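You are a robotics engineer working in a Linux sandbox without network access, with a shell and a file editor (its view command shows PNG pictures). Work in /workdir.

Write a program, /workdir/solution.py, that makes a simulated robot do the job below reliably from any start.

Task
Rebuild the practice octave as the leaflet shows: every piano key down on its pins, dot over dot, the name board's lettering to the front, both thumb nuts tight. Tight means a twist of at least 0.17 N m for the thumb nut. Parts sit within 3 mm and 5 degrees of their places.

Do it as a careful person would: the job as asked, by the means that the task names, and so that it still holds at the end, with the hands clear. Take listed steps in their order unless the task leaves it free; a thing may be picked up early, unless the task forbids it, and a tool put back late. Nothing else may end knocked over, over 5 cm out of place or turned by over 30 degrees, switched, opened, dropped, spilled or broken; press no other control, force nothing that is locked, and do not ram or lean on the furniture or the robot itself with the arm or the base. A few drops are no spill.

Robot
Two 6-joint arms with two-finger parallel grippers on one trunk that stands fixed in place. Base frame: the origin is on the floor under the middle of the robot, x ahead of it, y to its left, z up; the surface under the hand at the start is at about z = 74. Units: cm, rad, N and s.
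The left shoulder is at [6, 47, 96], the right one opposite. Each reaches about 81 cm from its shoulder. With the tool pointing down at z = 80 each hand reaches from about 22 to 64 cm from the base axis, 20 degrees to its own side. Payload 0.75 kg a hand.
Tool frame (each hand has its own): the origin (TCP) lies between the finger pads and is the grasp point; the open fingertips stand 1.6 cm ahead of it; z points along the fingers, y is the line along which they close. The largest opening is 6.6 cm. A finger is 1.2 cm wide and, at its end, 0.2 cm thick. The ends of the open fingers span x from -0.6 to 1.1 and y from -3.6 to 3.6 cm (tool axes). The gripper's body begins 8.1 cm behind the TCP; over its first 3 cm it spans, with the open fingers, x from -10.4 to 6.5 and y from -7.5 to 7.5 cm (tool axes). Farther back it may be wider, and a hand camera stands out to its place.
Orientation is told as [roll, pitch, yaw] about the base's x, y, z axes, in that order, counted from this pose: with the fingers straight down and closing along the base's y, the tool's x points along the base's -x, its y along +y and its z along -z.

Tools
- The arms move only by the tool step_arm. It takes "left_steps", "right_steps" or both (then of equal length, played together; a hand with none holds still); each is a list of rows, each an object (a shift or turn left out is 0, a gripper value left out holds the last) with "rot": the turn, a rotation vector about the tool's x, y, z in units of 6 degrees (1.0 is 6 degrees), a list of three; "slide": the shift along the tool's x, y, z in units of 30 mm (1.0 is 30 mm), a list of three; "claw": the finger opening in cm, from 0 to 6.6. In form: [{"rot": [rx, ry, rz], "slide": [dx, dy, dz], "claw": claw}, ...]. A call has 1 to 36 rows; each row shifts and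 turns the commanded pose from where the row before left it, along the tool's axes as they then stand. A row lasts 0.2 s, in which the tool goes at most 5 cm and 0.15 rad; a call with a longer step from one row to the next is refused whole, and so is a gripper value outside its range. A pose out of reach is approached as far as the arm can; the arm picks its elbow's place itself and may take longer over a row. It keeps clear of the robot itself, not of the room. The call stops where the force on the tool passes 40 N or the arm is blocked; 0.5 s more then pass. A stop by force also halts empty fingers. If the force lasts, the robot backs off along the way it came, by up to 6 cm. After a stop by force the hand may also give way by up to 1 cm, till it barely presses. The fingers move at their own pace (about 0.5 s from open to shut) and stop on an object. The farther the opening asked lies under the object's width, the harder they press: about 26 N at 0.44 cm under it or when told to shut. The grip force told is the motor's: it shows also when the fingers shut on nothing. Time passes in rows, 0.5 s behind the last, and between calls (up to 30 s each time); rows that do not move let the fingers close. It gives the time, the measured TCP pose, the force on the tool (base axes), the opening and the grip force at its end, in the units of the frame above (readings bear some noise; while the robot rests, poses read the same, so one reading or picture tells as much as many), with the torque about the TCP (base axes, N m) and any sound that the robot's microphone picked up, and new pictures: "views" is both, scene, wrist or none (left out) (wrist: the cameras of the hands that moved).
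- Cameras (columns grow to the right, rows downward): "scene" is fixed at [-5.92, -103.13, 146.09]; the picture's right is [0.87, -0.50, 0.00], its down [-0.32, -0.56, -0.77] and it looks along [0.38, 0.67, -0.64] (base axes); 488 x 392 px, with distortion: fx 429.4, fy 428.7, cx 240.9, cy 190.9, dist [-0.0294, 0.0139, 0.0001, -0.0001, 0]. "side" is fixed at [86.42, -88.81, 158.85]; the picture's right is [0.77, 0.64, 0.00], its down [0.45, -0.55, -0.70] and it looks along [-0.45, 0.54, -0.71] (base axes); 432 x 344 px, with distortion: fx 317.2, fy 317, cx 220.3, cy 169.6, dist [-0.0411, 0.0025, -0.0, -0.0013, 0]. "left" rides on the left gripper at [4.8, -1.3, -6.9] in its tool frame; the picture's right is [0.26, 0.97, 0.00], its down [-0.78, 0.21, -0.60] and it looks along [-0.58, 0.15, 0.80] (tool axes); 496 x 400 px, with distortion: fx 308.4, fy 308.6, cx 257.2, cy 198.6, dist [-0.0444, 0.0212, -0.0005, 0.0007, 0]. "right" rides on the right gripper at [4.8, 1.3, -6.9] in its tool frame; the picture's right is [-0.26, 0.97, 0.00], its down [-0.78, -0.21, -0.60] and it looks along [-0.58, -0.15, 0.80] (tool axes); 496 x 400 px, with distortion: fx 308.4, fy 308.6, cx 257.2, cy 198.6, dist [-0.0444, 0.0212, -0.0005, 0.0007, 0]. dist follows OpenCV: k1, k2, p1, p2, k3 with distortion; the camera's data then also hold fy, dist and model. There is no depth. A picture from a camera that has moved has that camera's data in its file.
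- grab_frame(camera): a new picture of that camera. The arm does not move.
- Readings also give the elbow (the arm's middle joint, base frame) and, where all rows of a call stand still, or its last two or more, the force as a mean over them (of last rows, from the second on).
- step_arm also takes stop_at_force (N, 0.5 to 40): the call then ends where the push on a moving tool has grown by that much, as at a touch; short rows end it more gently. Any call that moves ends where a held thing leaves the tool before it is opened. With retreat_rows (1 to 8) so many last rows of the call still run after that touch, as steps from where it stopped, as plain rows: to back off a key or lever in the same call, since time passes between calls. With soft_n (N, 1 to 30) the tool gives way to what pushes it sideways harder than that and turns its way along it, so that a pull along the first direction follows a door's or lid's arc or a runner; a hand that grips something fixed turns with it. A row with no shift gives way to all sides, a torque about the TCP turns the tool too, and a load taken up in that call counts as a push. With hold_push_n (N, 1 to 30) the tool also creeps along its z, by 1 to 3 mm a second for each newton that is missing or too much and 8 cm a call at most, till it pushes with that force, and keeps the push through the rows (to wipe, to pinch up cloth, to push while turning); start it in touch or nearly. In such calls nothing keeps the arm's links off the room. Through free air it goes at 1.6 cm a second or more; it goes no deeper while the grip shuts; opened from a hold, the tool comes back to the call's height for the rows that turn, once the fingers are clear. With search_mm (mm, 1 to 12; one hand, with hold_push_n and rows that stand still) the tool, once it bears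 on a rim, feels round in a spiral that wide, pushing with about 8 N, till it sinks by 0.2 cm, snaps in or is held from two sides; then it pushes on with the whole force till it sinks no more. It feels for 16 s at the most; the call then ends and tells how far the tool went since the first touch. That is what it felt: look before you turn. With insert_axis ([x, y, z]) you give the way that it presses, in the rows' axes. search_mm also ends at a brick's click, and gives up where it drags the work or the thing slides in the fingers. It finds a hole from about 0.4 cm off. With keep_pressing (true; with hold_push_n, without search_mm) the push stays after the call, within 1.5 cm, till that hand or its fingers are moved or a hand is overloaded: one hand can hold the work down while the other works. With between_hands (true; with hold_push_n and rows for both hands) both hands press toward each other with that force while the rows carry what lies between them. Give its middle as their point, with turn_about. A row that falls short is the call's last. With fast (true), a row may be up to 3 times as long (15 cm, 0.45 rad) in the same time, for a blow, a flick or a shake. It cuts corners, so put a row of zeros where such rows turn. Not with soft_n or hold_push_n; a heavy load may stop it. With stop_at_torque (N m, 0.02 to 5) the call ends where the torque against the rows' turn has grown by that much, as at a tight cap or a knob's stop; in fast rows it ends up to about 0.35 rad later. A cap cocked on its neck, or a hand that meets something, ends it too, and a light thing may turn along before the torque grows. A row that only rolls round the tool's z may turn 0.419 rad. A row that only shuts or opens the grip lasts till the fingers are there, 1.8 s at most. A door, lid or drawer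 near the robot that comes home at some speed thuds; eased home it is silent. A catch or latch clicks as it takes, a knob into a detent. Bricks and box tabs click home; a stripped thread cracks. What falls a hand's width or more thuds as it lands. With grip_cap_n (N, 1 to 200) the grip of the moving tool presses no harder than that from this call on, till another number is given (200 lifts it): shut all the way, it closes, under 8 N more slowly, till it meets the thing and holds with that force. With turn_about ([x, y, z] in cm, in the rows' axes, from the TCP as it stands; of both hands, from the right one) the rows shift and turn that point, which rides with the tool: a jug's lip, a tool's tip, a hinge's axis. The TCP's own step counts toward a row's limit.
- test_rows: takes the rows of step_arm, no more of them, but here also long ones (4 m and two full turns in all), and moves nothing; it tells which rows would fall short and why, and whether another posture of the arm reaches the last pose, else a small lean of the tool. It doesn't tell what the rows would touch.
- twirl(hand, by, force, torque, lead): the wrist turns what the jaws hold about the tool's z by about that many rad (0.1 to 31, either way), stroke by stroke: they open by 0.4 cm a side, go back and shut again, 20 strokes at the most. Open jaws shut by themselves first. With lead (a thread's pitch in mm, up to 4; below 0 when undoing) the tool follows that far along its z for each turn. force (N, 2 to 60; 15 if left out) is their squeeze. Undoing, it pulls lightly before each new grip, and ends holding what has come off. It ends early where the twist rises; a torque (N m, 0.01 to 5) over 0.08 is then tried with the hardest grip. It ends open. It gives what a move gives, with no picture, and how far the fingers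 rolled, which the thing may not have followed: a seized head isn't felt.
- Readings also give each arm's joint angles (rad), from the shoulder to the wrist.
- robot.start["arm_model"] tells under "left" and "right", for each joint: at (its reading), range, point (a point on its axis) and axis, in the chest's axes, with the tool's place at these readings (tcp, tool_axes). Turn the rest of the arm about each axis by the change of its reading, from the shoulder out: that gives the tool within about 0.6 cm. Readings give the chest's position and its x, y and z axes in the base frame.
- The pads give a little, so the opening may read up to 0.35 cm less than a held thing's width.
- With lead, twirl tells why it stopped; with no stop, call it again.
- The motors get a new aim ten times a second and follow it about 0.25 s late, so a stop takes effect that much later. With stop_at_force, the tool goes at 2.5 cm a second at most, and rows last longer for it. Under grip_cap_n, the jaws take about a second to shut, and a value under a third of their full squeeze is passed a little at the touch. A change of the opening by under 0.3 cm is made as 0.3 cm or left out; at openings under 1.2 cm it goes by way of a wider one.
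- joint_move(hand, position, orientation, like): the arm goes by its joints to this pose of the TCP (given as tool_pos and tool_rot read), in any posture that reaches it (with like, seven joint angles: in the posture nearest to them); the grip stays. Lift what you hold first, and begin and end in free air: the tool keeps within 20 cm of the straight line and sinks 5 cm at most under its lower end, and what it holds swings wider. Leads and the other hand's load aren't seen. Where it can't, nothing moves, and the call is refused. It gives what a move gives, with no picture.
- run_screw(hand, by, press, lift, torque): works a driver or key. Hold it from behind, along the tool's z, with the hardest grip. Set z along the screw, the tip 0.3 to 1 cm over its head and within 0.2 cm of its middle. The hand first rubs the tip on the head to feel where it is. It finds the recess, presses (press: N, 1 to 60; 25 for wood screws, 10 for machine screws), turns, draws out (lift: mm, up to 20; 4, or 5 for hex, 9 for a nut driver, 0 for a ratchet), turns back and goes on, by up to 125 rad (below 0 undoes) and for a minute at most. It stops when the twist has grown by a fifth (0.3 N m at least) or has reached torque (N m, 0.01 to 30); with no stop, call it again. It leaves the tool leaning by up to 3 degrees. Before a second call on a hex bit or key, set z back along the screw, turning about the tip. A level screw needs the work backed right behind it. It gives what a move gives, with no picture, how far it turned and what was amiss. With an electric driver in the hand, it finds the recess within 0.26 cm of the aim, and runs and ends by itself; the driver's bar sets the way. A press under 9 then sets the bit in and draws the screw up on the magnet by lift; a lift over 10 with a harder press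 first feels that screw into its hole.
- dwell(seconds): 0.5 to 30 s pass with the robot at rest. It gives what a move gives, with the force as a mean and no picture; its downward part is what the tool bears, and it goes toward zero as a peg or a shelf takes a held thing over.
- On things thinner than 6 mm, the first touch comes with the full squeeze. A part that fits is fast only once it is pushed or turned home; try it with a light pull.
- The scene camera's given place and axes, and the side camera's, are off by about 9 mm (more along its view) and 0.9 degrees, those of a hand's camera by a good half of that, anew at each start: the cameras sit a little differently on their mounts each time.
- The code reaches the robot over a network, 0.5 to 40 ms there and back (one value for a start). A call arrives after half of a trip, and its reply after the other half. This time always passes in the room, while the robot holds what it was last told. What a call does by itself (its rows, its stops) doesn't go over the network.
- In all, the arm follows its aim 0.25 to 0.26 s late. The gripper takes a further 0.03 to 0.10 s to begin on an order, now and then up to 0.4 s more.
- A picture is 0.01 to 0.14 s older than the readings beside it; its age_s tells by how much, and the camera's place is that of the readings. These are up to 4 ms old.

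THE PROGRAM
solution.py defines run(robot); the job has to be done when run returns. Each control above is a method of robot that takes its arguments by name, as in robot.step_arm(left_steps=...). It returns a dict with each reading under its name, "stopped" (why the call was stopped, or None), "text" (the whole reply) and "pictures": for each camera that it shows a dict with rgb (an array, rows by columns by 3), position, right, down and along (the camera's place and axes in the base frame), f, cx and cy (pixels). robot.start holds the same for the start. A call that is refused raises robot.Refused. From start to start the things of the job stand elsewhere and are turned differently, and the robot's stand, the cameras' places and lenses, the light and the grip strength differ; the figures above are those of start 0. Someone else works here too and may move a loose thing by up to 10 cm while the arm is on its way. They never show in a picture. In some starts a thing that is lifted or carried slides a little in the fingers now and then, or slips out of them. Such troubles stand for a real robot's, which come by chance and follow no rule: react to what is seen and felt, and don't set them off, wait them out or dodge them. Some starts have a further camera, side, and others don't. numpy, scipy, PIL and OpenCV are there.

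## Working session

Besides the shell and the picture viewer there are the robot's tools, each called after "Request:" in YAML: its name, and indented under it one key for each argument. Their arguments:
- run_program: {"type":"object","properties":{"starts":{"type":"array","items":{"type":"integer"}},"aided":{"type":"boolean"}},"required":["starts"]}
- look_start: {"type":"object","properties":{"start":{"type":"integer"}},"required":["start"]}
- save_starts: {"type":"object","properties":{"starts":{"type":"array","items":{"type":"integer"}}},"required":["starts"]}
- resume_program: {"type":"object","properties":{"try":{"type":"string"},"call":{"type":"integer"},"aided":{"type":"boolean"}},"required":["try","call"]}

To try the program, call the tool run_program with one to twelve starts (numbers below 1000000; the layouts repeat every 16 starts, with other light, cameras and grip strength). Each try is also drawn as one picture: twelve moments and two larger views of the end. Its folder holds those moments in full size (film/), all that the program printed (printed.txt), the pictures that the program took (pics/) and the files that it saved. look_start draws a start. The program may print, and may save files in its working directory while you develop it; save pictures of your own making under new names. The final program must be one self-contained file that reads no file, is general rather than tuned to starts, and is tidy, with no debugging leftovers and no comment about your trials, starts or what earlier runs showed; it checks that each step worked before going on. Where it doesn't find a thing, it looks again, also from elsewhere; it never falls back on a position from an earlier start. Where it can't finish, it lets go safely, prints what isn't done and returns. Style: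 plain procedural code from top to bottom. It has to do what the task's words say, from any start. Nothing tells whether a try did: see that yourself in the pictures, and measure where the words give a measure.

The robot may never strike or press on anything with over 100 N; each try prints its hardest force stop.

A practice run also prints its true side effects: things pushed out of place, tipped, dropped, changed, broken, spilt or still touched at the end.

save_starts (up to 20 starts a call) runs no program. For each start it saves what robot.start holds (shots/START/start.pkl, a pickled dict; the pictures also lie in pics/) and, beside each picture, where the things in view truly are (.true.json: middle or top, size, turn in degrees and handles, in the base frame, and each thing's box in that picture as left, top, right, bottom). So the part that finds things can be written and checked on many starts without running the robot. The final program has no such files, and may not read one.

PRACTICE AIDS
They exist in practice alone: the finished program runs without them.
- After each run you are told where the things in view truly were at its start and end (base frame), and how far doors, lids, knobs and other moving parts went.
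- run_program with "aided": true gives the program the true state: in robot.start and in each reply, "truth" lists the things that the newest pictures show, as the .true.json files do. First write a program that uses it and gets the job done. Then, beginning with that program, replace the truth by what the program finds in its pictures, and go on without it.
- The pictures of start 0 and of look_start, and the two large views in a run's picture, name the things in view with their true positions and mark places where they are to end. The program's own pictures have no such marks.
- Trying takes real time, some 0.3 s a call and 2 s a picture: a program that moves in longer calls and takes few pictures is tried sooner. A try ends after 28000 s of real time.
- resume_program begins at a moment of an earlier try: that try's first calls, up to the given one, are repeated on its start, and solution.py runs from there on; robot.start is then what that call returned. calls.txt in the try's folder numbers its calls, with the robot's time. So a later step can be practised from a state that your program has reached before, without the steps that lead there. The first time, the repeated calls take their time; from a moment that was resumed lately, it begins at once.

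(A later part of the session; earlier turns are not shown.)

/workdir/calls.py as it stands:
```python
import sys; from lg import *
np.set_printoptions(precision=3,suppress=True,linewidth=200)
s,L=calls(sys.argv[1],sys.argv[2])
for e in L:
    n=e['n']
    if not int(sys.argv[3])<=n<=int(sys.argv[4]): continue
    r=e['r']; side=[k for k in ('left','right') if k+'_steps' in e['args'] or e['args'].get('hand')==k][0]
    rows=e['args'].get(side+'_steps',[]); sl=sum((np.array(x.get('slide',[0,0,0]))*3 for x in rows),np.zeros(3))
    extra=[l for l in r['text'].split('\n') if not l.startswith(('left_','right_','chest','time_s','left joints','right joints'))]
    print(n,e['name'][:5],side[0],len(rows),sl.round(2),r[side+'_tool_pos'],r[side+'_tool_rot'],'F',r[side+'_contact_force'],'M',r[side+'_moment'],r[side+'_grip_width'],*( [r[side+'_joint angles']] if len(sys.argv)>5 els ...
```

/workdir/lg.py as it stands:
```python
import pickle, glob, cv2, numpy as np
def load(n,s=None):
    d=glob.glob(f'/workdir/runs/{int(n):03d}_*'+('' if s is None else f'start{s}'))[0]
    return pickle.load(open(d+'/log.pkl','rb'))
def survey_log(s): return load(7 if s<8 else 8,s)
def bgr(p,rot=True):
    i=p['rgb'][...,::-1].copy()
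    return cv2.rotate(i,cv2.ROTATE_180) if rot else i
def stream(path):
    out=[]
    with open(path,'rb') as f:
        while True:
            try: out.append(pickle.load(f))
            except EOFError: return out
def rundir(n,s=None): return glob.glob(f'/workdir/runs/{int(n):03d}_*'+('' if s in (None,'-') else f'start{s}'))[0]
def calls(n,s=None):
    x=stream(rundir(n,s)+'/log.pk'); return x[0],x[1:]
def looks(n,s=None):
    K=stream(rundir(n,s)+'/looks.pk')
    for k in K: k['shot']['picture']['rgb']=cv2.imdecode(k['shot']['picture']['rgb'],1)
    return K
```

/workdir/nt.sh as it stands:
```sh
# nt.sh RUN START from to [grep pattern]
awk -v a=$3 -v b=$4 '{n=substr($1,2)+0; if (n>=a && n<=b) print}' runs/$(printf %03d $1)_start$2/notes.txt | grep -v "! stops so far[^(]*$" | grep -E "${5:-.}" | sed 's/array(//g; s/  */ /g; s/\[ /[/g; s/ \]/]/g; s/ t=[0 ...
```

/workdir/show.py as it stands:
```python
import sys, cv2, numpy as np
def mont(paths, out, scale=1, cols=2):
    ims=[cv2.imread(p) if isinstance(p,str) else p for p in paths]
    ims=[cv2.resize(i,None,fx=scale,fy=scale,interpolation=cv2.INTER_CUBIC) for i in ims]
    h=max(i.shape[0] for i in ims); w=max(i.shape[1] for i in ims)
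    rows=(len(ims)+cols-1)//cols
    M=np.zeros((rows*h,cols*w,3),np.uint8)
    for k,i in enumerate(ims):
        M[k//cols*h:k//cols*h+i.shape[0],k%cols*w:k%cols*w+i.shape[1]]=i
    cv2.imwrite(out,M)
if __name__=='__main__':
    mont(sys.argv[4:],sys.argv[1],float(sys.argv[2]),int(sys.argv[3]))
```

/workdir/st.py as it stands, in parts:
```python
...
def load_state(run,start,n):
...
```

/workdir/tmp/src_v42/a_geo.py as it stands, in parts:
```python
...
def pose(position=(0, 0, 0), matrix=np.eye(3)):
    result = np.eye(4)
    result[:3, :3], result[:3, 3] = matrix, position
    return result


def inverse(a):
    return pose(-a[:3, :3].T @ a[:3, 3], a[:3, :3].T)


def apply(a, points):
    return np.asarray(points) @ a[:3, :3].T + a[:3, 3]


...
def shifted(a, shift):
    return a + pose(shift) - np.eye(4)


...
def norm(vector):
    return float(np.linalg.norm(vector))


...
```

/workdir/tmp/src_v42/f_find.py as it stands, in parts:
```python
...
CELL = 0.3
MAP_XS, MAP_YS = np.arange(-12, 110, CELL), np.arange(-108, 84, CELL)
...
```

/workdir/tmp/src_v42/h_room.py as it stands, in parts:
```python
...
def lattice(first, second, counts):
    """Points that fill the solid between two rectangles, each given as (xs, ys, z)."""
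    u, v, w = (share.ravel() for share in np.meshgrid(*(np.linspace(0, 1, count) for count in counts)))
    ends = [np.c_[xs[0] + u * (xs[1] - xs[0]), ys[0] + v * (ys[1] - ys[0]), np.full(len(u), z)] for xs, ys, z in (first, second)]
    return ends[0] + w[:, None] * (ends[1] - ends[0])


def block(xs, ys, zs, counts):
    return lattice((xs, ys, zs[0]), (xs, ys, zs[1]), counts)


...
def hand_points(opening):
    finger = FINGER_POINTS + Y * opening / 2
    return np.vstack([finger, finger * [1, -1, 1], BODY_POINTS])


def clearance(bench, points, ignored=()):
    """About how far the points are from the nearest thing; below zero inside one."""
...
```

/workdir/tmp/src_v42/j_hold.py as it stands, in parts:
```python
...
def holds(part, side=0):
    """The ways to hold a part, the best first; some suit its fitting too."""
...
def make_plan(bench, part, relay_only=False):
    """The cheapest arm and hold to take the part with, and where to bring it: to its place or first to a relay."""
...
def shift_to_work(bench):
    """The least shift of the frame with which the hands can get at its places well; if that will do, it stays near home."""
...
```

View /workdir/tmp/a.png

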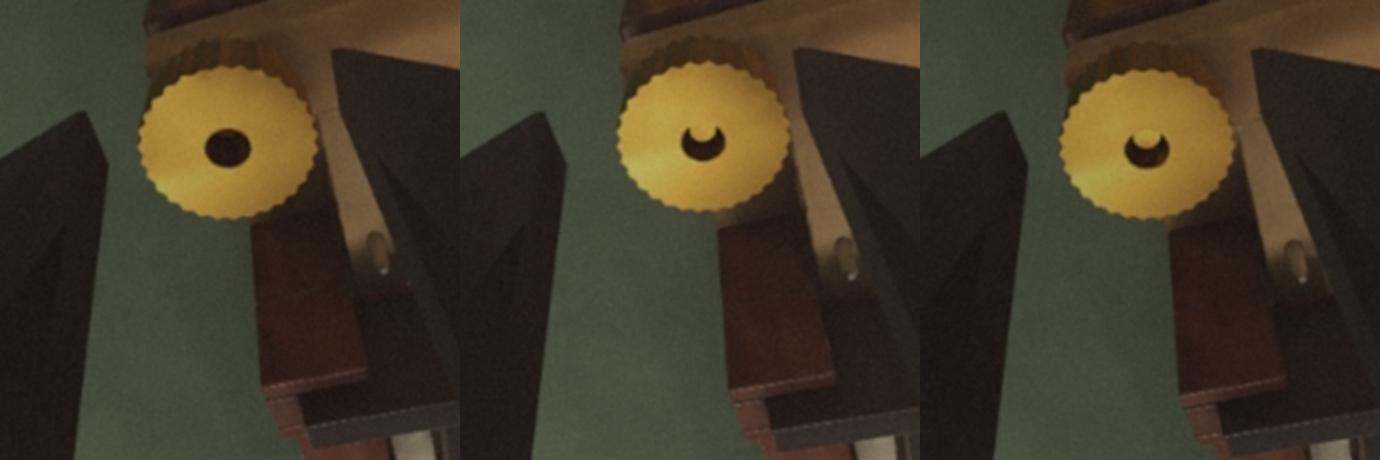

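```bash
cd /workdir && W=220 ./nt.sh 42 176 385 415 "." | grep -v REALIGN | head -40; python calls.py 42 176 392 400 | cut -c1-250; grep -n "^def take" -A48 src/j_hold.py; grep -n "^def sight" -A40 src/j_hold.py
```

```text
[386] inspect 0.4 0.37 93.0 0.49 975.0 [0.026 -0.015 -0.058 0.002 -0.003 -0.002] [0.084 -0.035 0.125 0.003 -0. 0.002]
[386] hover [0.076 -0.08 3.347 0. -0.006 -0.] 0.1
[387] down [-0.049 0.001 2.214 -0.002 0. -0.] [2.5, 0.6, -1.0]
[388] down [0.064 -0.023 1.254 -0. -0. 0.003] [0.3, -0.3, -1.3]
[389] inspect 0.57 0.58 90.0 0.43 863.0 [-0.039 0.024 0.069 0.009 0.005 -0.002] [0.092 -0.036 0.105 0.004 -0.001 0.003]
[389] threaded [0.021 0.024 1.34 0.007 0.004 0.001] [-0.2, -1.0, -0.4]
[393] checked 0.44 0.43 100.0 [-0.004 0.069 0.009 0.017 -0.002 -0.008] [-0.015 0.032] 0 right [0.023 -0.134 -0.139 0. 0.005 -0.002]
[393] dot black key None
[393] checkpoint 244 MB
[393] == black key right 2.22 0.15 0 True
[395] sight black key right 0.51 0.51 275.0 [0.039 0.023 -0. -0. -0. -0.01] [-0.11 -0.155 0.068 -0.004 0.005 0.002]
[397] sight black key right 0.56 0.55 314.0 [-0.024 -0.021 0. -0. 0. 0.003] [-0.089 -0.14 0.023 -0.006 0.003 -0.001]
[398] SETBACK the hand met something
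[398] checkpoint 244 MB
[399] == black key right 2.31 0 0 True
[401] sight black key right 0.48 0.47 249.0 [0.042 0.036 -0. -0. -0. 0.007] [0.028 -0.047 0.144 -0.001 0.001 -0.002]
[403] sight black key right 0.51 0.5 292.0 [-0.029 -0.029 -0. -0. -0. -0.004] [-0.007 -0.073 0.079 0.002 0.001 -0.002]
[405] gripped 1.0 [-0.045 0.06 0. -0. 0. -0.003]
[407] inspect 0.54 0.56 160.0 0.31 487.0 [0.219 -0.033 -0.146 -0.001 -0.024 0.006] [-0.049 -0.15 -0.002 0.001 0.001 -0.001]
[409] inspect 0.59 0.45 160.0 0.05 9.0 [-0.088 -0.029 0.081 -0.01 0.003 -0.001] [0.039 -0.032 0.063 0.002 0.002 -0.001]
[412] set down [0.02 -0.002 0.073 0. -0.004 0.001] 0.3
[414] checkpoint 244 MB
[414] == black key right 0.0 0 0 False
392 step_ r 8 [14.72  1.63 -2.71] [26.65, -24.05, 87.47] [-0.035, -0.279, 0.075] F [0.4, 0.1, -2.4] M [0.23, -0.11, 0.12] 6.58
393 step_ r 1 [0. 0. 0.] [26.64, -24.05, 87.48] [-0.035, -0.279, 0.075] F [0.4, 0.9, -1.9] M [0.19, -0.11, 0.1] 6.58
394 step_ r 31 [10.54 -3.24  5.82] [32.98, -39.84, 83.07] [0.035, 0.143, -3.044] F [-3.8, -0.8, -2.4] M [0.08, -0.28, 0.06] 6.58
395 step_ r 1 [0. 0. 0.] [33.0, -39.84, 83.08] [0.035, 0.145, -3.044] F [-3.3, -1.6, -2.3] M [0.03, -0.24, 0.06] 6.58
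396 step_ r 5 [-0.04 -0.3   4.98] [33.81, -39.5, 78.16] [0.024, 0.148, -3.044] F [-1.7, 0.4, -2.3] M [0.03, -0.12, 0.03] 2.88
397 step_ r 1 [0. 0. 0.] [33.81, -39.5, 78.16] [0.024, 0.15, -3.045] F [-0.7, 0.0, -2.6] M [0.03, -0.12, 0.04] 2.88
398 step_ r 5 [-0.11 -0.02  1.92] [34.16, -39.54, 76.88] [0.028, 0.162, -3.025] F [-13.1, -3.5, 20.1] M [0.89, -1.01, 0.51] 2.8
399 step_ r 7 [ 1.46  0.34 -6.52] [34.23, -39.91, 82.84] [0.038, 0.162, -3.027] F [0.9, 1.5, -3.3] M [0.0, -0.08, -0.01] 2.88
400 step_ r 32 [-0.34  2.86 -1.9 ] [29.94, -40.03, 84.49] [-0.037, -0.004, 0.09] F [0.3, -0.2, -1.1] M [0.06, -0.06, -0.01] 6.58
227:def take(bench, arm, part, hold):
228-    """Looks at the part from close by, grips it and lifts it a little."""
229-    make_way(bench, arm)
230-    travel(bench, arm, stand_off(arm, part.pose @ hold.tool, 7), claw=6.6)
231-    sight(bench, arm, part)
232-    opening = hold.span + next((extra for extra in (1.6, 1.2) if has_room(bench, arm, part, part.pose, hold, extra + 0.4, 0, -9)), 0.8)
233-    arrive(bench, arm, drawn_in(arm, part.pose @ hold.tool @ pose(-Z * (hold.depth + 0.9 + 2 * abs(hold.roll))), 0.1), 0.2, claw=opening)
234-    sight(bench, arm, part)
235-    grip = grasp(bench, arm, part, hold, opening)
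236-    lift(bench, arm)
237-    guesses = [squared(grip, hold, share) for share in (0.5, 0.0) if not flat_in_hand(arm)]
238-    inspect(bench, arm, guesses + [slid(part.grip, 0, pitch) for pitch in (0.13, -0.13, 0.26, -0.26)])
239-
240-
241:def take_over(bench, arm, part, hold):
242-    """Takes the part that the other hand holds out, after looking at it from aside and from close by."""
243-    giver, shots = part.holder, []
244-    aside = 4 * np.sign(giver.pose[:3, 2] @ (part.pose @ hold.tool)[:3, 1])
245-    travel(bench, arm, part.pose @ hold.tool @ pose((0, aside, -7)), claw=6.6)
246-    sight_offered(bench, arm, part, shots)
247-    for back, opening in ((6, 6.6), (hold.depth + 1.2, hold.width + 2)):
248-        arrive(bench, arm, part.pose @ hold.tool @ pose(-Z * back), 0.2, claw=opening)
249-        sight_offered(bench, arm, part, shots)
250-    grasp(bench, arm, part, hold, opening)
251-    giver.held = None
252-    set_fingers(bench, giver, giver.opening + 1.6)
253-    back_off(bench, giver)
254-    inspect(bench, arm)
255-
256-
257-def back_off(bench, arm):
258-    move(bench, arm, drawn_in(arm, arm.pose @ pose(-Z * 5)), pace=0.6)
259-
260-
261-def flat_in_hand(arm):
262-    """Whether the opening tells that the pads lie flat on the part."""
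263-    return arm.opening < arm.hold.width + 0.05
264-
265-
266-def lift(bench, arm):
267-    """Raises what the hand has gripped; what lies under the shelf's edge is first drawn out along its length."""
268-    part, steps = arm.held, [Z * 1.5, Z * 5]
269-    under = SHELF_EDGE + 1.2 - footprint(part.form, part.pose)[:, 0, 0].min()
270-    if under > 0 and part.pose[2, 3] < SHELF - 1:
271-        along = part.pose[:3, 0] * [1, 1, 0]
272-        out = under * (along / along[0] if abs(along[0]) > 0.6 else X)
273-        rise = Z * np.clip(SHELF_UNDERSIDE - 0.8 - top_of(part), 0.1, 0.7)
274-        steps = [rise, rise + out, Z * 5 + out]
275-    move(bench, arm, *(drawn_in(arm, shifted(arm.pose, step), 0.1 + step[2] / 16) for step in steps), pace=0.5)
276-
277-
278-def slid(grip, along, pitch):
279-    """The pose of a part in the hand after it has slid and turned between the pads."""
280-    return pose((along, 0, 1), turn(Y * pitch)) @ pose(-Z) @ grip
281-
282-
283-def squared(grip, hold, share=1.0):
284-    """The pose of a part in the hand once the pads have turned its sides flat against them, or by a share of that."""
285-    across = (grip @ hold.middle)[:3, 1]
286-    axis = np.cross(across, Y * np.sign(across[1]))
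287-    grip = pose(Z * TIP, turn(share * axis * np.arcsin(norm(axis)) / max(norm(axis), 1e-9))) @ pose(-Z * TIP) @ grip
288-    return shifted(grip, -Y * share * (grip @ hold.middle)[1, 3])
289-
169:def sight(bench, arm, part):
170-    """Makes sure that a loose part and those round it lie where they are thought to."""
171-    spreads = {thing: freedom(thing, 0.15, 0.01) for thing in near(bench, part, 12) if thing in loose_parts(bench)}
172-    spreads[part] = freedom(part, 0.4, 0.03)
173-    before = {thing: thing.pose for thing in spreads}
174-    matches = look(bench, arm, spreads, CAMERA_SPREAD * (0.4 if part.kind in BARS else 1))
175-    note("sight", part.name, arm.side, matches[part].overall, matches[part].share, matches[part].count, gap(before[part], part.pose), bench.shot.slack)
176-    for thing in reversed(spreads):
177-        if absent(matches[thing]) or (thing is part and not matches[part].good):
178-            thing.pose = before[thing]
179-            if not thing.unmoved:
180-                lose(thing)
181-                raise Setback(f"the {thing.name} is not where it was")
182-
183-
184:def sight_offered(bench, arm, part, shots):
185-    """Measures where the other hand truly holds the part out, from a new shot and the earlier ones."""
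186-    giver, probe = part.holder, Record(**{**vars(part), "holder": None})
187-    others = [thing for thing in bench.things if thing is not part]
188-    shots.append(snap(bench, arm))
189-    match = refine(shots, [probe, *others], {probe: IN_THE_AIR}, WIDE[1:], slack=None)[probe]
190-    note("offered", match.overall, match.share, match.count, gap(part.pose, probe.pose))
191-    if match.overall < 0.18:
192-        raise Setback(f"the {part.name} is not where the other hand should hold it")
193-    giver.trim = probe.pose @ inverse(part.pose) @ giver.trim
194-    read_arms(bench, bench.reply)
195-
196-
197-def close_on(bench, arm, part, hold, opening):
198-    """Goes down on the part from just above it, no deeper than keys under a finger give way, and shuts the fingers."""
199-    tool, firm = part.pose @ hold.tool, [thing for thing in bench.things if thing not in soft_keys(bench, part)]
200-    fingers = apply(tool, hand_points(opening)) + Z * KEY_DIP
201-    tool = shifted(tool, Z * next((up for up in (0, 0.15, 0.3) if clearance(bench, fingers + Z * up, firm) > 0), 0.45))
202-    arrive(bench, arm, tool, 0.16, pace=0.3)
203-    set_fingers(bench, arm, 0)
204-    note("gripped", arm.opening, gap(tool, arm.pose))
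205-    if not hold.width - 0.45 < arm.opening < hold.width + 0.3 + abs(hold.roll):
206-        set_fingers(bench, arm, opening)
207-        if not part.holder:
208-            lose(part)
209-        raise Setback(f"the grip missed the {part.name}")
210-
211-
212-def grasp(bench, arm, part, hold, opening):
213-    """Goes down on the part from just above it and takes it into the hand."""
214-    close_on(bench, arm, part, hold, opening)
215-    grip = inverse(arm.pose) @ part.pose
216-    arm.held, arm.hold, part.holder, part.grip = part, hold, arm, squared(grip, hold)
217-    part.base, part.done, part.askew, part.unmoved, part.match = None, False, False, False, 0.0
218-    return grip
219-
220-
221-def stand_off(arm, tool, distance):
222-    """The tool's pose drawn back along the fingers; partly upward where the wrist would come too near straight."""
223-    poses = [drawn_in(arm, shifted(tool @ pose(-Z * (distance - up)), Z * up)) for up in distance * np.array([0, 0.3, 0.6])]
224-    return next((a for a in poses if spare_reach(arm, a)[0] > 0), poses[0])
```

```bash
cd /workdir && python lk.py 42 176 "[395,397,401,403]" 1.3 2 >/dev/null 2>&1; ls -la tmp/a.png
```

```text
-rw-r--r-- 1 agent agent 1393237 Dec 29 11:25 tmp/a.png
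```

View /workdir/tmp/a.png

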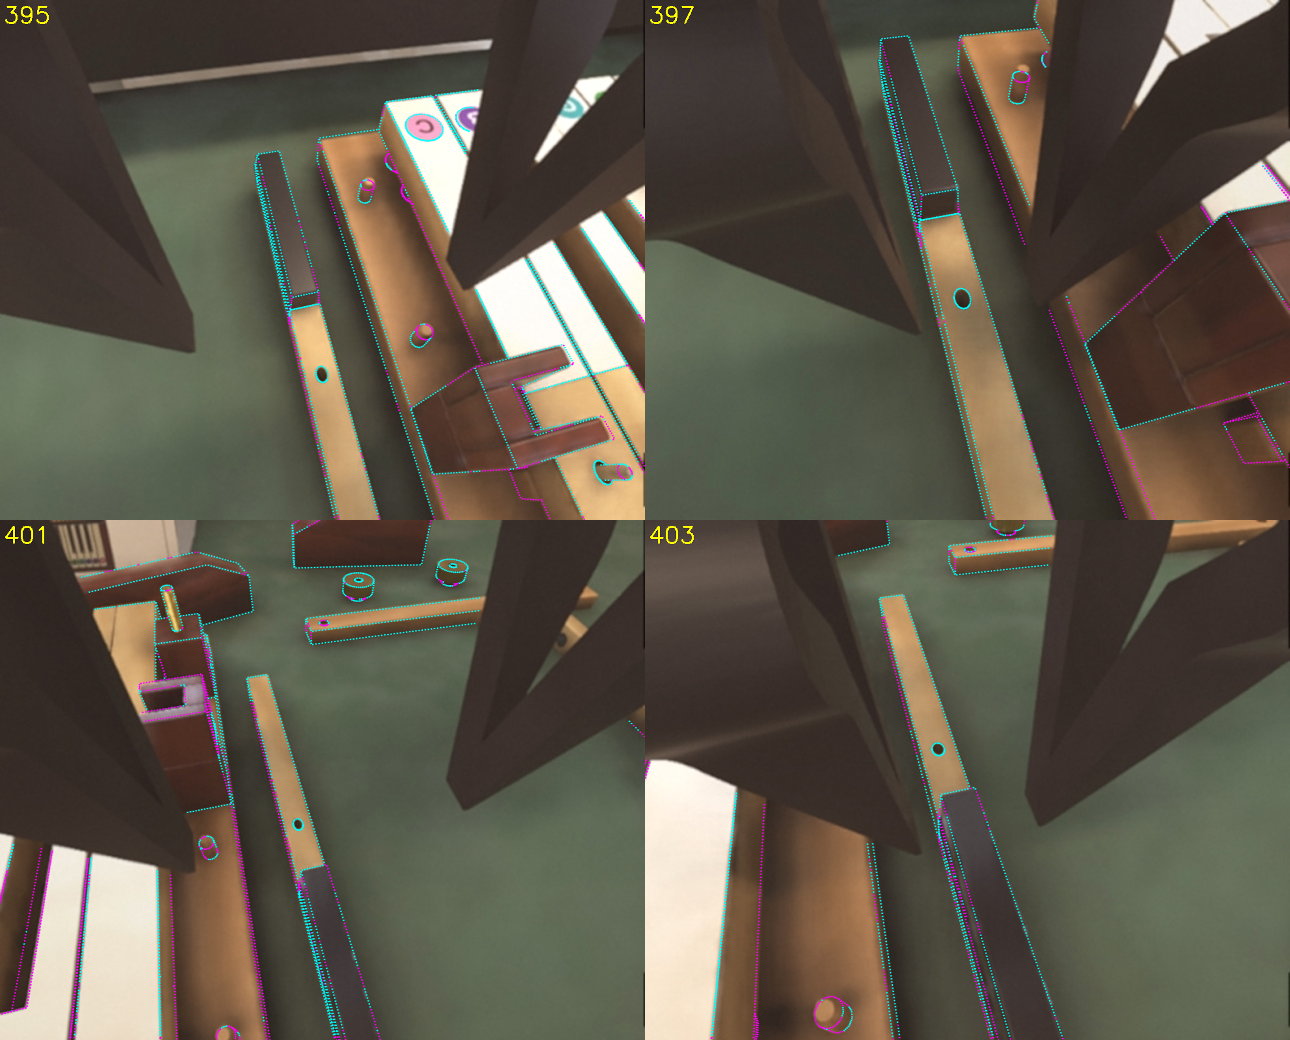

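```bash
cd /workdir && cat st.py | head -40; grep -n "def hand_points" -B22 -A16 src/h_room.py; grep -n "def clearance" -A22 src/h_room.py; cat src/b_fing.py; grep -n "def frame_solids" -A32 src/b_parts.py
```

```text
# bench from a checkpoint: load_state(run,start,n)
from dev import *
import dev, lg
def load_state(run,start,n):
    state=pickle.load(open(f'{lg.rundir(run,start)}/state_{n}.pkl','rb')); s,L=lg.calls(run,start)
    bench=Record(robot=None,arms=[Record(**a,held=None) for a in state['arms']],parts=make_parts(),frame=make_part("frame","fixed",frame_solids()),platform=make_platform(),backdrop=state['backdrop'].astype(float),worktop=state.get('worktop',np.ones(state['backdrop'].shape,np.uint8)),doubt=None,least_match=.15,upset=False,home=state['home'])
    bench.things=[bench.frame,bench.platform,*bench.parts]
    for t,d in zip(bench.things,state['things']):
        d.pop('place'); t.base=bench.frame if d.pop('fitted') else None; vars(t).update(d)
    for a,k in zip(bench.arms,state['held']):
        if k is not None: a.held=bench.things[k]; a.held.holder=a
    read_arms(bench,([e['r'] for e in L if e['n']==n] or [s])[0]); return bench
def load_shots(bench,run,start,lo,hi):
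    out=[]
    for k in lg.looks(run,start):
        if lo<=k['n']<=hi:
            s=Record(**k['shot']); s.arm=[a for a in bench.arms if a.side==k['shot']['arm']['side']][0]; s.fingers=finger_mask(s.opening); s.slack=np.zeros(6); out.append(s)
    return out
def show_shots(bench,shots,scale=.9,cols=4,extra=()):
    ims=[]
    for s in shots:
        im=shot_overlay(s,bench.things+list(extra),2); cv2.putText(im,str(getattr(s,'n','')),(5,35),0,1.2,(0,255,255),2); ims.append(im)
    mont(ims,'/workdir/tmp/a.png',scale/2,cols)
6-
7-
8-def lattice(first, second, counts):
9-    """Points that fill the solid between two rectangles, each given as (xs, ys, z)."""
10-    u, v, w = (share.ravel() for share in np.meshgrid(*(np.linspace(0, 1, count) for count in counts)))
11-    ends = [np.c_[xs[0] + u * (xs[1] - xs[0]), ys[0] + v * (ys[1] - ys[0]), np.full(len(u), z)] for xs, ys, z in (first, second)]
12-    return ends[0] + w[:, None] * (ends[1] - ends[0])
13-
14-
15-def block(xs, ys, zs, counts):
16-    return lattice((xs, ys, zs[0]), (xs, ys, zs[1]), counts)
17-
18-
19-FINGER_POINTS = np.vstack([lattice(((-0.2, 0.8), (0, 0.16), 1.63), ((-1.35, 1.43), (0.32, 1.6), -1.55), (5, 2, 8)),
20-                           lattice(((-1.5, 1.5), (0.36, 1.8), -2.0), ((-2.5, 2.1), (0.6, 3.0), -4.4), (5, 3, 4)),
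21-                           block((-3.2, 3.25), (0.55, 3.1), (-5.2, -7.5), (5, 2, 2))])
22-BODY_POINTS = np.vstack([block((-2.5, 2.5), (-7.5, 7.5), (-8, -11), (3, 9, 2)), block((-10.4, -4), (-2.2, 2.2), (-8, -12), (4, 3, 2)),
23-                         block((3, 6.5), (-2.6, 2.6), (-6, -9), (3, 3, 2)), block((-3, 3), (-3, 3), (-13, -22), (2, 2, 4))])
24-HAND_BALLS = np.array([(0, 0, -0.5, 2.5), (0, 3.5, -5, 3.5), (0, -3.5, -5, 3.5), (0, 5, -9.5, 3.2), (0, -5, -9.5, 3.2),
25-                       (-7.5, 0, -10, 3.6), (4, 0, -7.5, 3.2), (0, 0, -11, 4.5), (0, 0, -16, 4.5)])
26-
27-
28:def hand_points(opening):
29-    finger = FINGER_POINTS + Y * opening / 2
30-    return np.vstack([finger, finger * [1, -1, 1], BODY_POINTS])
31-
32-
33-def clearance(bench, points, ignored=()):
34-    """About how far the points are from the nearest thing; below zero inside one."""
35-    least = 3.0
36-    for thing in bench.things:
37-        if thing.pose is not None and thing not in ignored:
38-            own = apply(inverse(thing.pose), points)
39-            own = own[((own > thing.form.low - least) & (own < thing.form.high + least)).all(1)]
40-            if len(own):
41-                corners = thing.form.corners
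42-                close = ((corners.max(1) > own.min(0) - least) & (corners.min(1) < own.max(0) + least)).all(1)
43-                planes = thing.form.planes[close]
44-                least = (planes[..., :3] @ own.T + planes[..., 3:]).max(1).min(initial=least)
33:def clearance(bench, points, ignored=()):
34-    """About how far the points are from the nearest thing; below zero inside one."""
35-    least = 3.0
36-    for thing in bench.things:
37-        if thing.pose is not None and thing not in ignored:
38-            own = apply(inverse(thing.pose), points)
39-            own = own[((own > thing.form.low - least) & (own < thing.form.high + least)).all(1)]
40-            if len(own):
41-                corners = thing.form.corners
42-                close = ((corners.max(1) > own.min(0) - least) & (corners.min(1) < own.max(0) + least)).all(1)
43-                planes = thing.form.planes[close]
44-                least = (planes[..., :3] @ own.T + planes[..., 3:]).max(1).min(initial=least)
45-    upright = points - LEAFLET_LEAN * (points[:, 2:] - TABLE) * X
46-    return min(least, bench.backdrop[cells_at(upright)].min() - 0.5)
47-
48-
49-def map_table(bench, shots):
50-    """Notes which map cells are table, and how far each is from the large things behind the parts, such as the leaflet."""
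51-    table = make_maps(shots, [(TABLE, "table")], bench.things)[0] > 0.45
52-    large = cv2.morphologyEx((~table & (MAP_XS > 57)[:, None]).astype(np.uint8), cv2.MORPH_OPEN, np.ones((35, 35)))
53-    bench.backdrop = cv2.distanceTransform(1 - large, cv2.DIST_L2, 5) * CELL
54-    bench.worktop = cv2.morphologyEx(table.astype(np.uint8), cv2.MORPH_CLOSE, np.ones((15, 15)))
55-    bench.worktop |= inland(bench) & (1 - large)


def finger_solids(opening, margin=0.0):
    """The two tapered fingers in the tool's frame, grown by a margin."""
    solids = []
    for side in (1, -1):
        tip = itertools.product((-0.204 - margin, 0.803 + margin), (-0.006 - margin, 0.162 + margin), (1.627 + margin,))
        root = itertools.product((-2.452 - margin, 2.027 + margin), (0.622 - margin, 2.949 + margin), (-4.6,))
        solids.append(solid([(x, side * (opening / 2 + y), z) for x, y, z in (*tip, *root)], "finger"))
    return solids


@functools.lru_cache
def finger_mask(opening):
    """What the fingers and their rounded roots hide from the hand's camera."""
    profile = ((2.1, -4.3), (2.9, -4.7), (3.25, -5.4), (3.1, -6.4), (-2.6, -4.3), (-3.2, -6.4))
    roots = [solid([(x, side * (opening / 2 + y), z) for x, z in profile for y in (0.55, 3.1)], "finger")
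             for side in (1, -1)]
    return shape(finger_solids(opening, 0.05) + roots)
20:def frame_solids():
21-    solids = [box((-1.37, 26.5), (-11.89, 11.89), (SHADE, BOARD), "board"),
22-              box((14.75, 15.65), (-9.33, 9.33), (BOARD, KEY_BED), "board"),
23-              box((23.25, 25.55), (-9.42, 9.42), (BOARD, BOARD + 1.03), "board"),
24-              box((23.27, 25.53), (-9.4, 9.4), (BOARD + 1.03, BOARD + 1.05), "felt")]
25-    for (colour, tail), y in zip(WHITE_KEYS.items(), WHITE_YS):
26-        solids.append(rod(1.0, y, 0.8, (BOARD - 0.02, BOARD + 0.005), colour, 16))
27-    fronts = [(3.0, y, 0.7, y + tail) for tail, y in zip(WHITE_KEYS.values(), WHITE_YS)]
28-    for x, y, felt, tail_y in fronts + [(6.8, y, 0.6, y) for y in BLACK_YS]:
29-        solids += [rod(x, y, felt, (BOARD, BOARD + 0.08), "felt", 16),
30-                   rod(x, y, 0.17, (BOARD + 0.08, BOARD + 1.45), "steel"),
31-                   rod(BALANCE_X, tail_y, 0.177, (KEY_BED, BOARD + 3.75), "steel")]
32-    for side in (1, -1):
33-        post = (side * 9.57, side * 11.91)
34-        solids += [rod(x, side * SIDE_Y, 0.3, (BOARD, BOARD + 0.91), "board") for x in (2.8, 9.8)]
35-        solids += [rod(-0.8, side * 8.0, 0.2, (BOARD, BOARD + 0.65), "steel"),
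36-                   box((12.13, 14.27), post, (BOARD, BOARD + 3.2), "mahogany"),
37-                   box((12.13, 12.61), post, (BOARD + 3.2, BOARD + 5.78), "mahogany"),
38-                   box((13.79, 14.27), post, (BOARD + 3.2, BOARD + 5.78), "mahogany"),
39-                   box((12.61, 13.79), (side * 11.22, post[1]), (BOARD + 3.2, BOARD + 5.78), "mahogany"),
40-                   box((19.82, 22.17), post, (BOARD, STUD_FOOT), "mahogany"),
41-                   rod(STUD_X, side * SIDE_Y, 0.27, (STUD_FOOT, STUD_TOP), "brass")]
42-    return solids
43-
44-
45-def mark(x, y, radius, z, paint):
46-    return rod(x, y, radius, (z - 0.02, z + 0.005), paint, 16 if radius > 0.5 else 12)
47-
48-
49-def slot(x, y, z):
50-    return solid(mark(0, 0, 0.22, z, "hole").points * [1.33, 0.98, 1] + [x, y, 0], "hole")
51-
52-
```

```bash
cd /workdir && cat > tmp/t176.py <<'EOF'
from st import *
import dev
np.set_printoptions(precision=2,suppress=True,linewidth=200)
b=load_state(42,176,398); arm=b.arms[1] if b.arms[1].side=='right' else b.arms[0]
print(arm.pose[:3,3],arm.opening)
key=min([p for p in b.parts if p.kind=='black' and not p.base],key=lambda p:norm(p.pose[:3,3]-arm.pose[:3,3]))
pts=apply(arm.pose,hand_points(2.88))
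print('coarse',clearance(b,pts,[key]))
F=np.vstack([lattice(((-0.2, 0.8), (0, 0.16), 1.63), ((-2.5, 2.1), (0.6, 3.0), -4.4), (25, 5, 40)),block((-3.2, 3.25), (0.55, 3.1), (-4.6, -7.5), (20, 5, 10))])+Y*1.44
F=np.vstack([F,F*[1,-1,1]]); P=apply(arm.pose,F)
c=np.array([clearance(b,p[None],[key]) for p in P[::1] ]) if False else None
own=apply(inverse(b.frame.pose),P); pl=b.frame.form.planes
d=(pl[...,:3]@own.T+pl[...,3:]).max(1)
i=np.unravel_index(d.argmin(),d.shape); print('dense',d.min(),'solid',i[0],'tool pt',F[i[1]],'frame pt',own[i[1]])
print('tcp in frame',apply(inverse(b.frame.pose),arm.pose[:3,3]), 'key',(inverse(b.frame.pose)@key.pose)[:3,3])
for h in holds(key):
    t=key.pose@h.tool
    if abs(h.pitch-.15)<1e-6 and h.roll==0 and norm(t[:2,3]-arm.pose[:2,3])<1 and (t[:3,0]@arm.pose[:3,0])>.9:
        print('target',t[:3,3],h.span,[ (e,round(clearance(b,apply(t,hand_points(h.span+e)),[key]),2)) for e in (.8,1.2,1.6,2.0)])
        own=apply(inverse(b.frame.pose)@t,F); d=(pl[...,:3]@own.T+pl[...,3:]).max(1); i=np.unravel_index(d.argmin(),d.shape); print('dense at target',d.min(),F[i[1]],own[i[1]])
EOF
python tmp/t176.py 2>&1 | tail; grep -n "has_room(" src/*.py | cut -c1-200
```

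```text
[ 34.44 -39.79  76.96] 2.8
coarse 0.2784880611039018
dense 0.2626870445467393 solid 64 tool pt [ 2.1  -2.64 -4.4 ] frame pt [ 11.87 -11.98   7.63]
tcp in frame [ 10.57 -14.66   2.96] key [ 10.37 -14.71   0.  ]
target [ 34.2  -39.84  76.37] 1.24 [(0.8, np.float64(0.4)), (1.2, np.float64(0.4)), (1.6, np.float64(0.4)), (2.0, np.float64(0.4))]
dense at target -0.11957364979583218 [ 2.91 -4.54 -4.6 ] [ 12.49 -10.15   7.35]
src/j_hold.py:51:def has_room(bench, arm, part, a, hold, play_room, rise, spare=0.15):
src/j_hold.py:76:        if has_room(bench, arm, part, a, hold, 0.4, part.entry, spare):
src/j_hold.py:112:                tested[way, n] = has_room(bench, way.arm, part, spots[n], way.hold.laid, 1.2, 3, 1.1)
src/j_hold.py:125:                    and has_room(bench, arm, part, part.pose, hold, play_room, 1, -0.5 if part.kind == "cheek" else 0.15)):
src/j_hold.py:143:        if has_room(bench, arm, nut, a, hold, 0.9, 1):
src/j_hold.py:160:                 if not (side or relay_only) and has_room(bench, fit.arm, part, part.pose, fit.hold, play_room, 1)]
src/j_hold.py:232:    opening = hold.span + next((extra for extra in (1.6, 1.2) if has_room(bench, arm, part, part.pose, hold, extra + 0.4, 0, -9)), 0.8)
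src/j_hold.py:337:    if not (side or plan and has_room(bench, arm, part, plan.relay, hold, 1.2, 3, 0.8)):
src/j_hold.py:342:    spot = next((spot for spot in spots if has_room(bench, arm, part, spot, hold, 1.2, 3, 0.8)), None)
src/j_hold.py:497:    return [other for other in others if not has_room(with_only(other), pick.arm, part, part.pose, pick.hold, 0.9, 1, -9)]
src/j_hold.py:566:            and has_room(bench, arm, handle, handle.pose, hold, 1.5, 3, 1.5)
```

```bash
cd /workdir && cat t_plan.py; cat tp.sh; cat t_syn.py | head -60; cat ed.py; sed -n 96,168p src/j_hold.py
```

```text
# plan feasibility on the 16 layouts: python t_plan.py "range(16)"
from st import *
import dev, lg, re
class Stop(Exception): pass
def mw(*a): raise Stop
dev.make_way=mw
N=[]
dev.note=lambda *a: N.append(a)
LAY=pickle.load(open('tmp/layouts.pkl','rb'))
for L in eval(sys.argv[1]):
    run,st=(19,32+L) if L<8 else (22,64+L)
    cps=sorted(int(re.search(r'state_(\d+)',f).group(1)) for f in glob.glob(lg.rundir(run,st)+'/state_*'))
    old=pickle.load(open(f'{lg.rundir(run,st)}/state_{[c for c in cps if c][0]}.pkl','rb'))
    bench=load_state(22,72,38); t=time.time()
    if old['backdrop'].shape==bench.backdrop.shape: bench.backdrop=old['backdrop'].astype(float)
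    else: print('no backdrop')
    for a in bench.arms: a.trim=np.eye(4); a.offsets=np.zeros(6)
    f,poses=LAY[L]; bench.frame.pose=bench.home=f; out=[]
    for p,a in zip(bench.parts,poses): p.pose=a; p.base=None
    sh=shift_to_work(bench); out.append(f'{time.time()-t:.0f}s way{len(in_the_way(bench,sh))}')
    try: sh.any() and shift_frame(bench,sh)
    except Stop: bench.frame.pose=shifted(f,sh); out.append(str(sh[:2]))
    for p in bench.parts:
        try: pl=make_plan(bench,p)
        except Setback as e: out.append(repr(e)); continue
        if pl is None:
            try: draw_near(bench,p)
            except (Stop,Setback) as e: out.append(repr(e)+str([round(float(np.ravel(x)[0]),1) for x in N[-1][3:]]))
        if pl is not None and pl.hold.roll: out.append(f'roll{pl and pl.hold.roll}')
        if pl is None: out.append(f'{p.kind[:2]}:NONE{untwist(p.pose)[[0,1,5]].round(1)}')
        else:
            sp=spare_reach(pl.arm,p.pose@pl.hold.tool)[0]; sf=9 if pl.place is None else spare_reach(pl.arm,shifted(bench.frame.pose@pl.place,Z*p.entry)@pl.hold.tool)[0]
            if p.kind not in KEYS or min(sp,sf)<1.5: out.append(f"{p.kind[:2]}:{pl.arm.side[0]}{'' if pl.relay is None else '^' if pl.relay[2,3]>80 else '*'}{pl.cost:.1f}"+(f'(p{sp:.1f})' if sp<1.5 else '')+(f'(f{sf:.1f})' if sf<1.5 else ''))
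        p.pose=bench.frame.pose@p.place; p.base=bench.frame
    print(L,round(time.time()-t),' '.join(out),flush=True)
OMP_NUM_THREADS=1 python t_plan.py "range(8)" > tmp/p1.txt & OMP_NUM_THREADS=1 python t_plan.py "range(8,16)" > tmp/p2.txt; wait; cat tmp/p1.txt tmp/p2.txt
# planning alone on synthetic layouts, with the hands' work taken as done: python t_syn.py "range(100,140)"
from st import *
import dev
N=[]; dev.note=lambda *a: N.append(a)
LAY=pickle.load(open('tmp/layouts.pkl','rb'))
def take(bench,arm,part,hold): E.append(f'{part.kind[:2]}{"r%.1f"%abs(hold.roll) if hold.roll else ""}') if hold.roll else None; part.grip=inverse(hold.laid.tool); H[0]=part
def set_down(bench,arm,plan=None): H[0].pose=plan.relay; R[0]+=1
def fit(bench,arm,place): H[0].pose=bench.frame.pose@H[0].place
def seek(bench,part): part.pose=part.last_seen; E.append('sought '+part.kind)
def secure(bench,part): part.done=True
nop=lambda *a,**k: True
dev.take,dev.set_down,dev.fit,dev.seek,dev.secure=take,set_down,fit,seek,secure
for k in 'make_way travel sight arrive move stroke let_go withdraw free_hands checkpoint'.split(): setattr(dev,k,nop)
sf=dev.shift_frame
class Stop(Exception): pass
def stop(*a): raise Stop
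def shift_frame(bench,sh):
    dev.make_way=stop
    try: sf(bench,sh)
    except Stop: place_frame(bench,shifted(bench.frame.pose,sh))
    finally: dev.make_way=nop
dev.shift_frame=shift_frame
dev.print=lambda s: E.append(s[9:])
for L in eval(sys.argv[1]):
    bench=load_state(33,154,sorted(int(f.split('_')[-1][:-4]) for f in glob.glob('runs/033_start154/state_*'))[2]); t=time.time(); E,H,R=[],[None],[0]
    holds.cache_clear()
    leaf=((MAP_XS>80)[:,None]&(MAP_YS>-35)[None]&(MAP_YS<5)[None]).astype(np.uint8); bench.backdrop=cv2.distanceTransform(1-leaf,cv2.DIST_L2,5)*CELL
    for a in bench.arms: a.trim=np.eye(4); a.offsets=np.zeros(6)
    f,poses=LAY[L]; bench.frame.pose=bench.home=f
    for p,a in zip(bench.parts,poses): p.pose=a; p.base=None; p.faulted=False
    complete_survey(bench); persist(bench,4,move_frame,shift_to_work); w=(bench.frame.pose-f)[:2,3].round(1); ok=assemble(bench) and persist(bench,4,move_frame,shift_back)
    print(L,'ok  ' if ok else 'FAIL',round(time.time()-t),f[:2,3].round(1),w,(bench.frame.pose-f)[:2,3].round(1) if norm(w)>4.3 else '','relays',R[0],list(dict.fromkeys(E)),'' if ok else [(p.name,untwist(p.last_seen if p.pose is None else p.pose)[[0,1,5]].round(1)) for p in bench.parts if not p.done][:1],flush=True)
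def sub(path, old, new, count=1):
    s=open(path).read(); assert old in s, (path, old); open(path,'w').write(s.replace(old,new,count))
def between(path, a, b, new):
    s=open(path).read(); i=s.index(a); j=s.index(b,i) if b else len(s); open(path,'w').write(s[:i]+new+s[j:])
def relay_plan(bench, part, picks, passing):
    """The cheapest way to set the part down so that it can be taken anew for its fitting."""
    fits = sorted(fitting_ways(bench, part), key=lambda way: way.cost)[:10]
    spots, costs = free_spots(bench, part, passing, part.width)
    if not len(spots):
        return None
    distances = [np.linalg.norm(spots[:, :2, 3] - a[:2, 3], axis=1) for a in (part.pose, bench.frame.pose @ part.place)]
    costs = costs + 0.005 * sum(distances) + 0.05 * (1 - spots[:, :2, 0] @ part.pose[:2, 0])
    by_pick, by_fit = (np.float32([np.where(spare_reach(way.arm, shifted(spots @ way.hold.laid.tool, Z * 3)) > 1.5, way.cost, np.inf)
                                   for way in ways]).reshape(-1, len(spots)) for ways in (picks, fits))
    totals, tested = by_pick[:, None] + by_fit + np.float32(costs), {}
    options = np.flatnonzero(np.isfinite(totals))
    for option in options[np.argsort(totals.flat[options])]:
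        i, j, n = np.unravel_index(option, totals.shape)
        for way in (picks[i], fits[j]):
            if (way, n) not in tested:
                tested[way, n] = has_room(bench, way.arm, part, spots[n], way.hold.laid, 1.2, 3, 1.1)
        if tested[picks[i], n] and tested[fits[j], n]:
            return Record(arm=picks[i].arm, hold=picks[i].hold, cost=totals[i, j, n] + 1.0, place=None, relay=spots[n])
    return None


def picking_ways(bench, part, side, play_room):
    """Some arms and holds with which the part can be taken by that side."""
    picks, ways = [], holds(part, side)
    for arm in bench.arms:
        costs = strain(arm, part.pose @ np.array([hold.tool for hold in ways])) + [hold.cost for hold in ways]
        for cost, hold in sorted(zip(costs, ways), key=lambda item: item[0]):
            if (cost < 20 and sum(pick.arm is arm and pick.hold.pitch == hold.pitch for pick in picks) < 2
                    and has_room(bench, arm, part, part.pose, hold, play_room, 1, -0.5 if part.kind == "cheek" else 0.15)):
                picks.append(Record(arm=arm, hold=hold, cost=cost, place=None, relay=None))
    return picks


def turning_hold(nut, lie, lean, yaw):
    """A hold across the disc of a fallen nut. The hand leans toward the nut's top, and will lean back to set it down."""
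    middle = pose(Z * (0.96 if lie < 1.5 else 0.7), turn(X * (lie * np.pi / 2 - lean)) @ turn(Z * yaw))
    return Record(tool=middle @ pose(matrix=DOWN) @ pose((-0.3, 0, 0.4 - TIP)), side=max(lie - (lean + NUT_LEAN) / (np.pi / 2), 0),
                  middle=middle, width=nut.width, span=nut.width, depth=1.5, pitch=lean, roll=0, cost=0)


def turning_plan(bench, nut):
    """The arm and hold with which a fallen nut can be turned farthest toward upright."""
    level, lie = nut_lie(nut.pose)
    spins, plans = np.arange(12 if lie > 1.85 else 1) * np.pi / 6, []
    for arm, spin, lean, yaw in itertools.product(bench.arms, spins, (NUT_LEAN, 0.55, 0.4, 0.2, 0, -0.3), (np.pi / 2, -np.pi / 2)):
        a, hold = level @ flat_pose(0, 0, 0, spin), turning_hold(nut, lie, lean, yaw)
        if has_room(bench, arm, nut, a, hold, 0.9, 1):
            cost = 5 * hold.side + abs(lean) + 3 * np.exp(-spare_reach(arm, a @ hold.tool)[0] / 4)
            plans.append(Record(arm=arm, hold=hold, cost=cost, place=None, relay=None, pose=a))
    plan = min(plans, key=lambda plan: plan.cost, default=None)
    nut.pose = plan.pose if plan else nut.pose
    return plan


def make_plan(bench, part, relay_only=False):
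    """The cheapest arm and hold to take the part with, and where to bring it: to its place or first to a relay."""
    if part.kind == "nut" and part.pose[2, 2] < 0.95:
        return turning_plan(bench, part)
    fits = sorted(fitting_ways(bench, part), key=lambda way: way.cost)
    if not fits:
        raise Setback(f"the hands cannot get at the place of the {part.name}")
    for side, play_room in itertools.product(sides_up(part), (0.9, 0.45)):
        plans = [Record(**{**vars(fit), "cost": fit.cost + strain(fit.arm, part.pose @ fit.hold.tool)[0]}) for fit in fits[:40]
                 if not (side or relay_only) and has_room(bench, fit.arm, part, part.pose, fit.hold, play_room, 1)]
        if not any(plan.cost < 1.3 for plan in plans):
            picks = picking_ways(bench, part, side, play_room)
            plans += picks if side else filter(None, [relay_plan(bench, part, picks, not relay_only)])
        if plans:
            return min(plans, key=lambda plan: plan.cost)
    return None
```

```bash
cd /workdir && cat > t_dense.py <<'EOF'
# plans with the present and with denser finger points: python t_dense.py "range(16)"
from st import *
import dev
LAY=pickle.load(open('tmp/layouts.pkl','rb'))
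OLD=dev.FINGER_POINTS
NEW=np.vstack([lattice(((-0.2, 0.8), (0, 0.16), 1.63), ((-1.35, 1.43), (0.32, 1.6), -1.55), (5, 2, 8)),
               lattice(((-1.5, 1.5), (0.36, 1.8), -2.0), ((-2.5, 2.1), (0.6, 3.0), -4.4), (7, 3, 5)),
               block((-3.2, 3.0), (0.55, 3.1), (-4.8, -7.5), (9, 3, 2))])
dev.note=lambda *a: None
def d(pl): return None if pl is None else (pl.arm.side[0],round(float(pl.cost),2),pl.hold.pitch,round(float(pl.hold.roll),2),pl.relay is not None)
for L in eval(sys.argv[1]):
    bench=load_state(33,154,sorted(int(f.split('_')[-1][:-4]) for f in glob.glob('runs/033_start154/state_*'))[2]); holds.cache_clear()
    leaf=((MAP_XS>80)[:,None]&(MAP_YS>-35)[None]&(MAP_YS<5)[None]).astype(np.uint8); bench.backdrop=cv2.distanceTransform(1-leaf,cv2.DIST_L2,5)*CELL
    for a in bench.arms: a.trim=np.eye(4); a.offsets=np.zeros(6)
    f,poses=LAY[L]; bench.frame.pose=bench.home=f; out=[]; T=[0,0]
    for p,a in zip(bench.parts,poses): p.pose=a; p.base=None
    dev.FINGER_POINTS=OLD; sh=shift_to_work(bench); dev.FINGER_POINTS=NEW; sh2=shift_to_work(bench)
    if norm(sh-sh2)>0: out.append(f'shift {sh} {sh2}')
    bench.frame.pose=shifted(f,sh2)
    for p in bench.parts:
        r=[]
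        for k,pts in enumerate((OLD,NEW)):
            dev.FINGER_POINTS=pts; t=time.time()
            try: r.append(d(make_plan(bench,p)))
            except Setback as e: r.append(str(e))
            T[k]+=time.time()-t
        if r[0]!=r[1]: out.append(f'{p.name}: {r[0]} -> {r[1]}')
        p.pose=bench.frame.pose@p.place; p.base=bench.frame
    print(L,np.round(T),out,flush=True)
EOF
(OMP_NUM_THREADS=1 python t_dense.py "range(8)" > tmp/p1.txt 2>&1 & OMP_NUM_THREADS=1 python t_dense.py "range(8,16)" > tmp/p2.txt 2>&1; wait); cat tmp/p1.txt tmp/p2.txt
```

```text
0 [6. 4.] ['shift [2. 0. 0.] [2.5 0.  0. ]']
1 [7. 5.] []
2 [9. 7.] ["black key: ('r', 0.0, 0, 0.0, False) -> ('r', 0.6, -0.2, 0.0, False)"]
3 [10.  8.] ["black key: ('r', 1.45, -0.1, 0.0, True) -> ('r', 2.09, 0.3, 0.0, True)"]
4 [11.  9.] []
5 [8. 6.] []
6 [6. 5.] ["black key: ('r', 1.78, -0.1, 0.0, True) -> ('r', 1.88, 0.15, 0.0, True)"]
7 [8. 6.] ["black key: ('l', 1.6, 0, 0.0, True) -> ('l', 1.5, 0, 0.0, True)"]
8 [7. 5.] []
9 [7. 6.] ["black key: ('l', 1.56, 0, 0.0, True) -> ('l', 1.45, 0, 0.0, True)", "black key: ('l', 1.52, 0, 0.0, True) -> ('l', 1.41, 0, 0.0, True)", "black key: ('r', 0.45, 0.15, 0.0, False) -> ('r', 1.87, -0.3, 0.0, True)"]
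10 [9. 6.] []
11 [9. 7.] []
12 [11.  9.] []
13 [15. 12.] []
14 [10.  7.] []
15 [8. 6.] ["black key: ('l', 1.57, 0, 0.0, True) -> ('l', 1.47, 0, 0.0, True)"]
```

```bash
cd /workdir && python - <<'EOF'
s=open('t_dense.py').read()
i=s.index('NEW='); j=s.index('dev.note')
open('t_dense.py','w').write(s[:i]+"NEW=np.vstack([OLD,block((-2.7, 2.9), (0.55, 3.1), (-4.7, -4.7), (10, 3, 1))])\n"+s[j:])
EOF
(OMP_NUM_THREADS=1 python t_dense.py "range(8)" > tmp/p1.txt 2>&1 & OMP_NUM_THREADS=1 python t_dense.py "range(8,16)" > tmp/p2.txt 2>&1; wait); cat tmp/p1.txt tmp/p2.txt; grep -n "def shift_to_work" -B3 -A32 src/j_hold.py
```

```text
0 [7. 5.] []
1 [6. 5.] []
2 [7. 5.] []
3 [9. 6.] []
4 [10.  8.] []
5 [7. 5.] []
6 [7. 5.] []
7 [6. 4.] []
8 [7. 5.] []
9 [7. 5.] ["black key: ('r', 0.45, 0.15, 0.0, False) -> ('r', 1.87, -0.3, 0.0, True)"]
10 [6. 4.] []
11 [8. 6.] []
12 [10.  7.] []
13 [10.  8.] ["green key: ('l', 2.23, 0, 0.0, True) -> ('l', 2.43, -0.1, 0.0, True)"]
14 [8. 6.] []
15 [6. 4.] []
527-    return (bench.home - bench.frame.pose)[:3, 3] * [1, 1, 0]
528-
529-
530:def shift_to_work(bench):
531-    """The least shift of the frame with which the hands can get at its places well; if that will do, it stays near home."""
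532-    home = way_home(bench)
533-    shifts = [home + (x, y, 0) for x in np.arange(-12, 8, 0.5) for y in np.arange(-3, 3.1)]
534-    shifts = sorted((shift for shift in shifts if norm(shift) > 0.8), key=lambda shift: norm(shift) + len(in_the_way(bench, shift)))
535-    for spare, farthest in ((2.2, 3.7), (1.5, 3.7), (0.9, 3.7), (2.2, 13), (1.5, 13), (0.5, 13)):
536-        if within_reach(bench, np.zeros(3), max(spare - 0.8, 0.3)):
537-            break
538-        for shift in shifts:
539-            if norm(shift - home) < farthest and within_reach(bench, shift, spare):
540-                return shift
541-    return np.zeros(3)
542-
543-
544-def shift_back(bench):
545-    """The shift that brings the frame back near home, if it stands too far from there."""
546-    home = way_home(bench)
547-    return (home - np.clip(home, (-1.5, -3, 0), (1.5, 3, 0))) * (norm(home) > 4.3)
548-
549-
550-def clear_way(bench, shift):
551-    """Lays the parts elsewhere that the frame would run into."""
552-    before = bench.frame.pose
553-    for part in in_the_way(bench, shift):
554-        place_frame(bench, shifted(before, shift))
555-        plan = make_plan(bench, part, True)
556-        place_frame(bench, before)
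557-        lay_aside(bench, part, plan)
558-
559-
560-def shift_frame(bench, shift):
561-    """Takes the frame by the bar in its middle, or by the rail once that is on, and draws it along the table."""
562-    rail = next((part for part in bench.parts if part.kind == "rail" and part.base), None)
```

```bash
cd /workdir && diff -r src tmp/src_v42 && echo "src unchanged since v42"; ps aux | grep -c "python t_"
```

```text
src unchanged since v42
1
```

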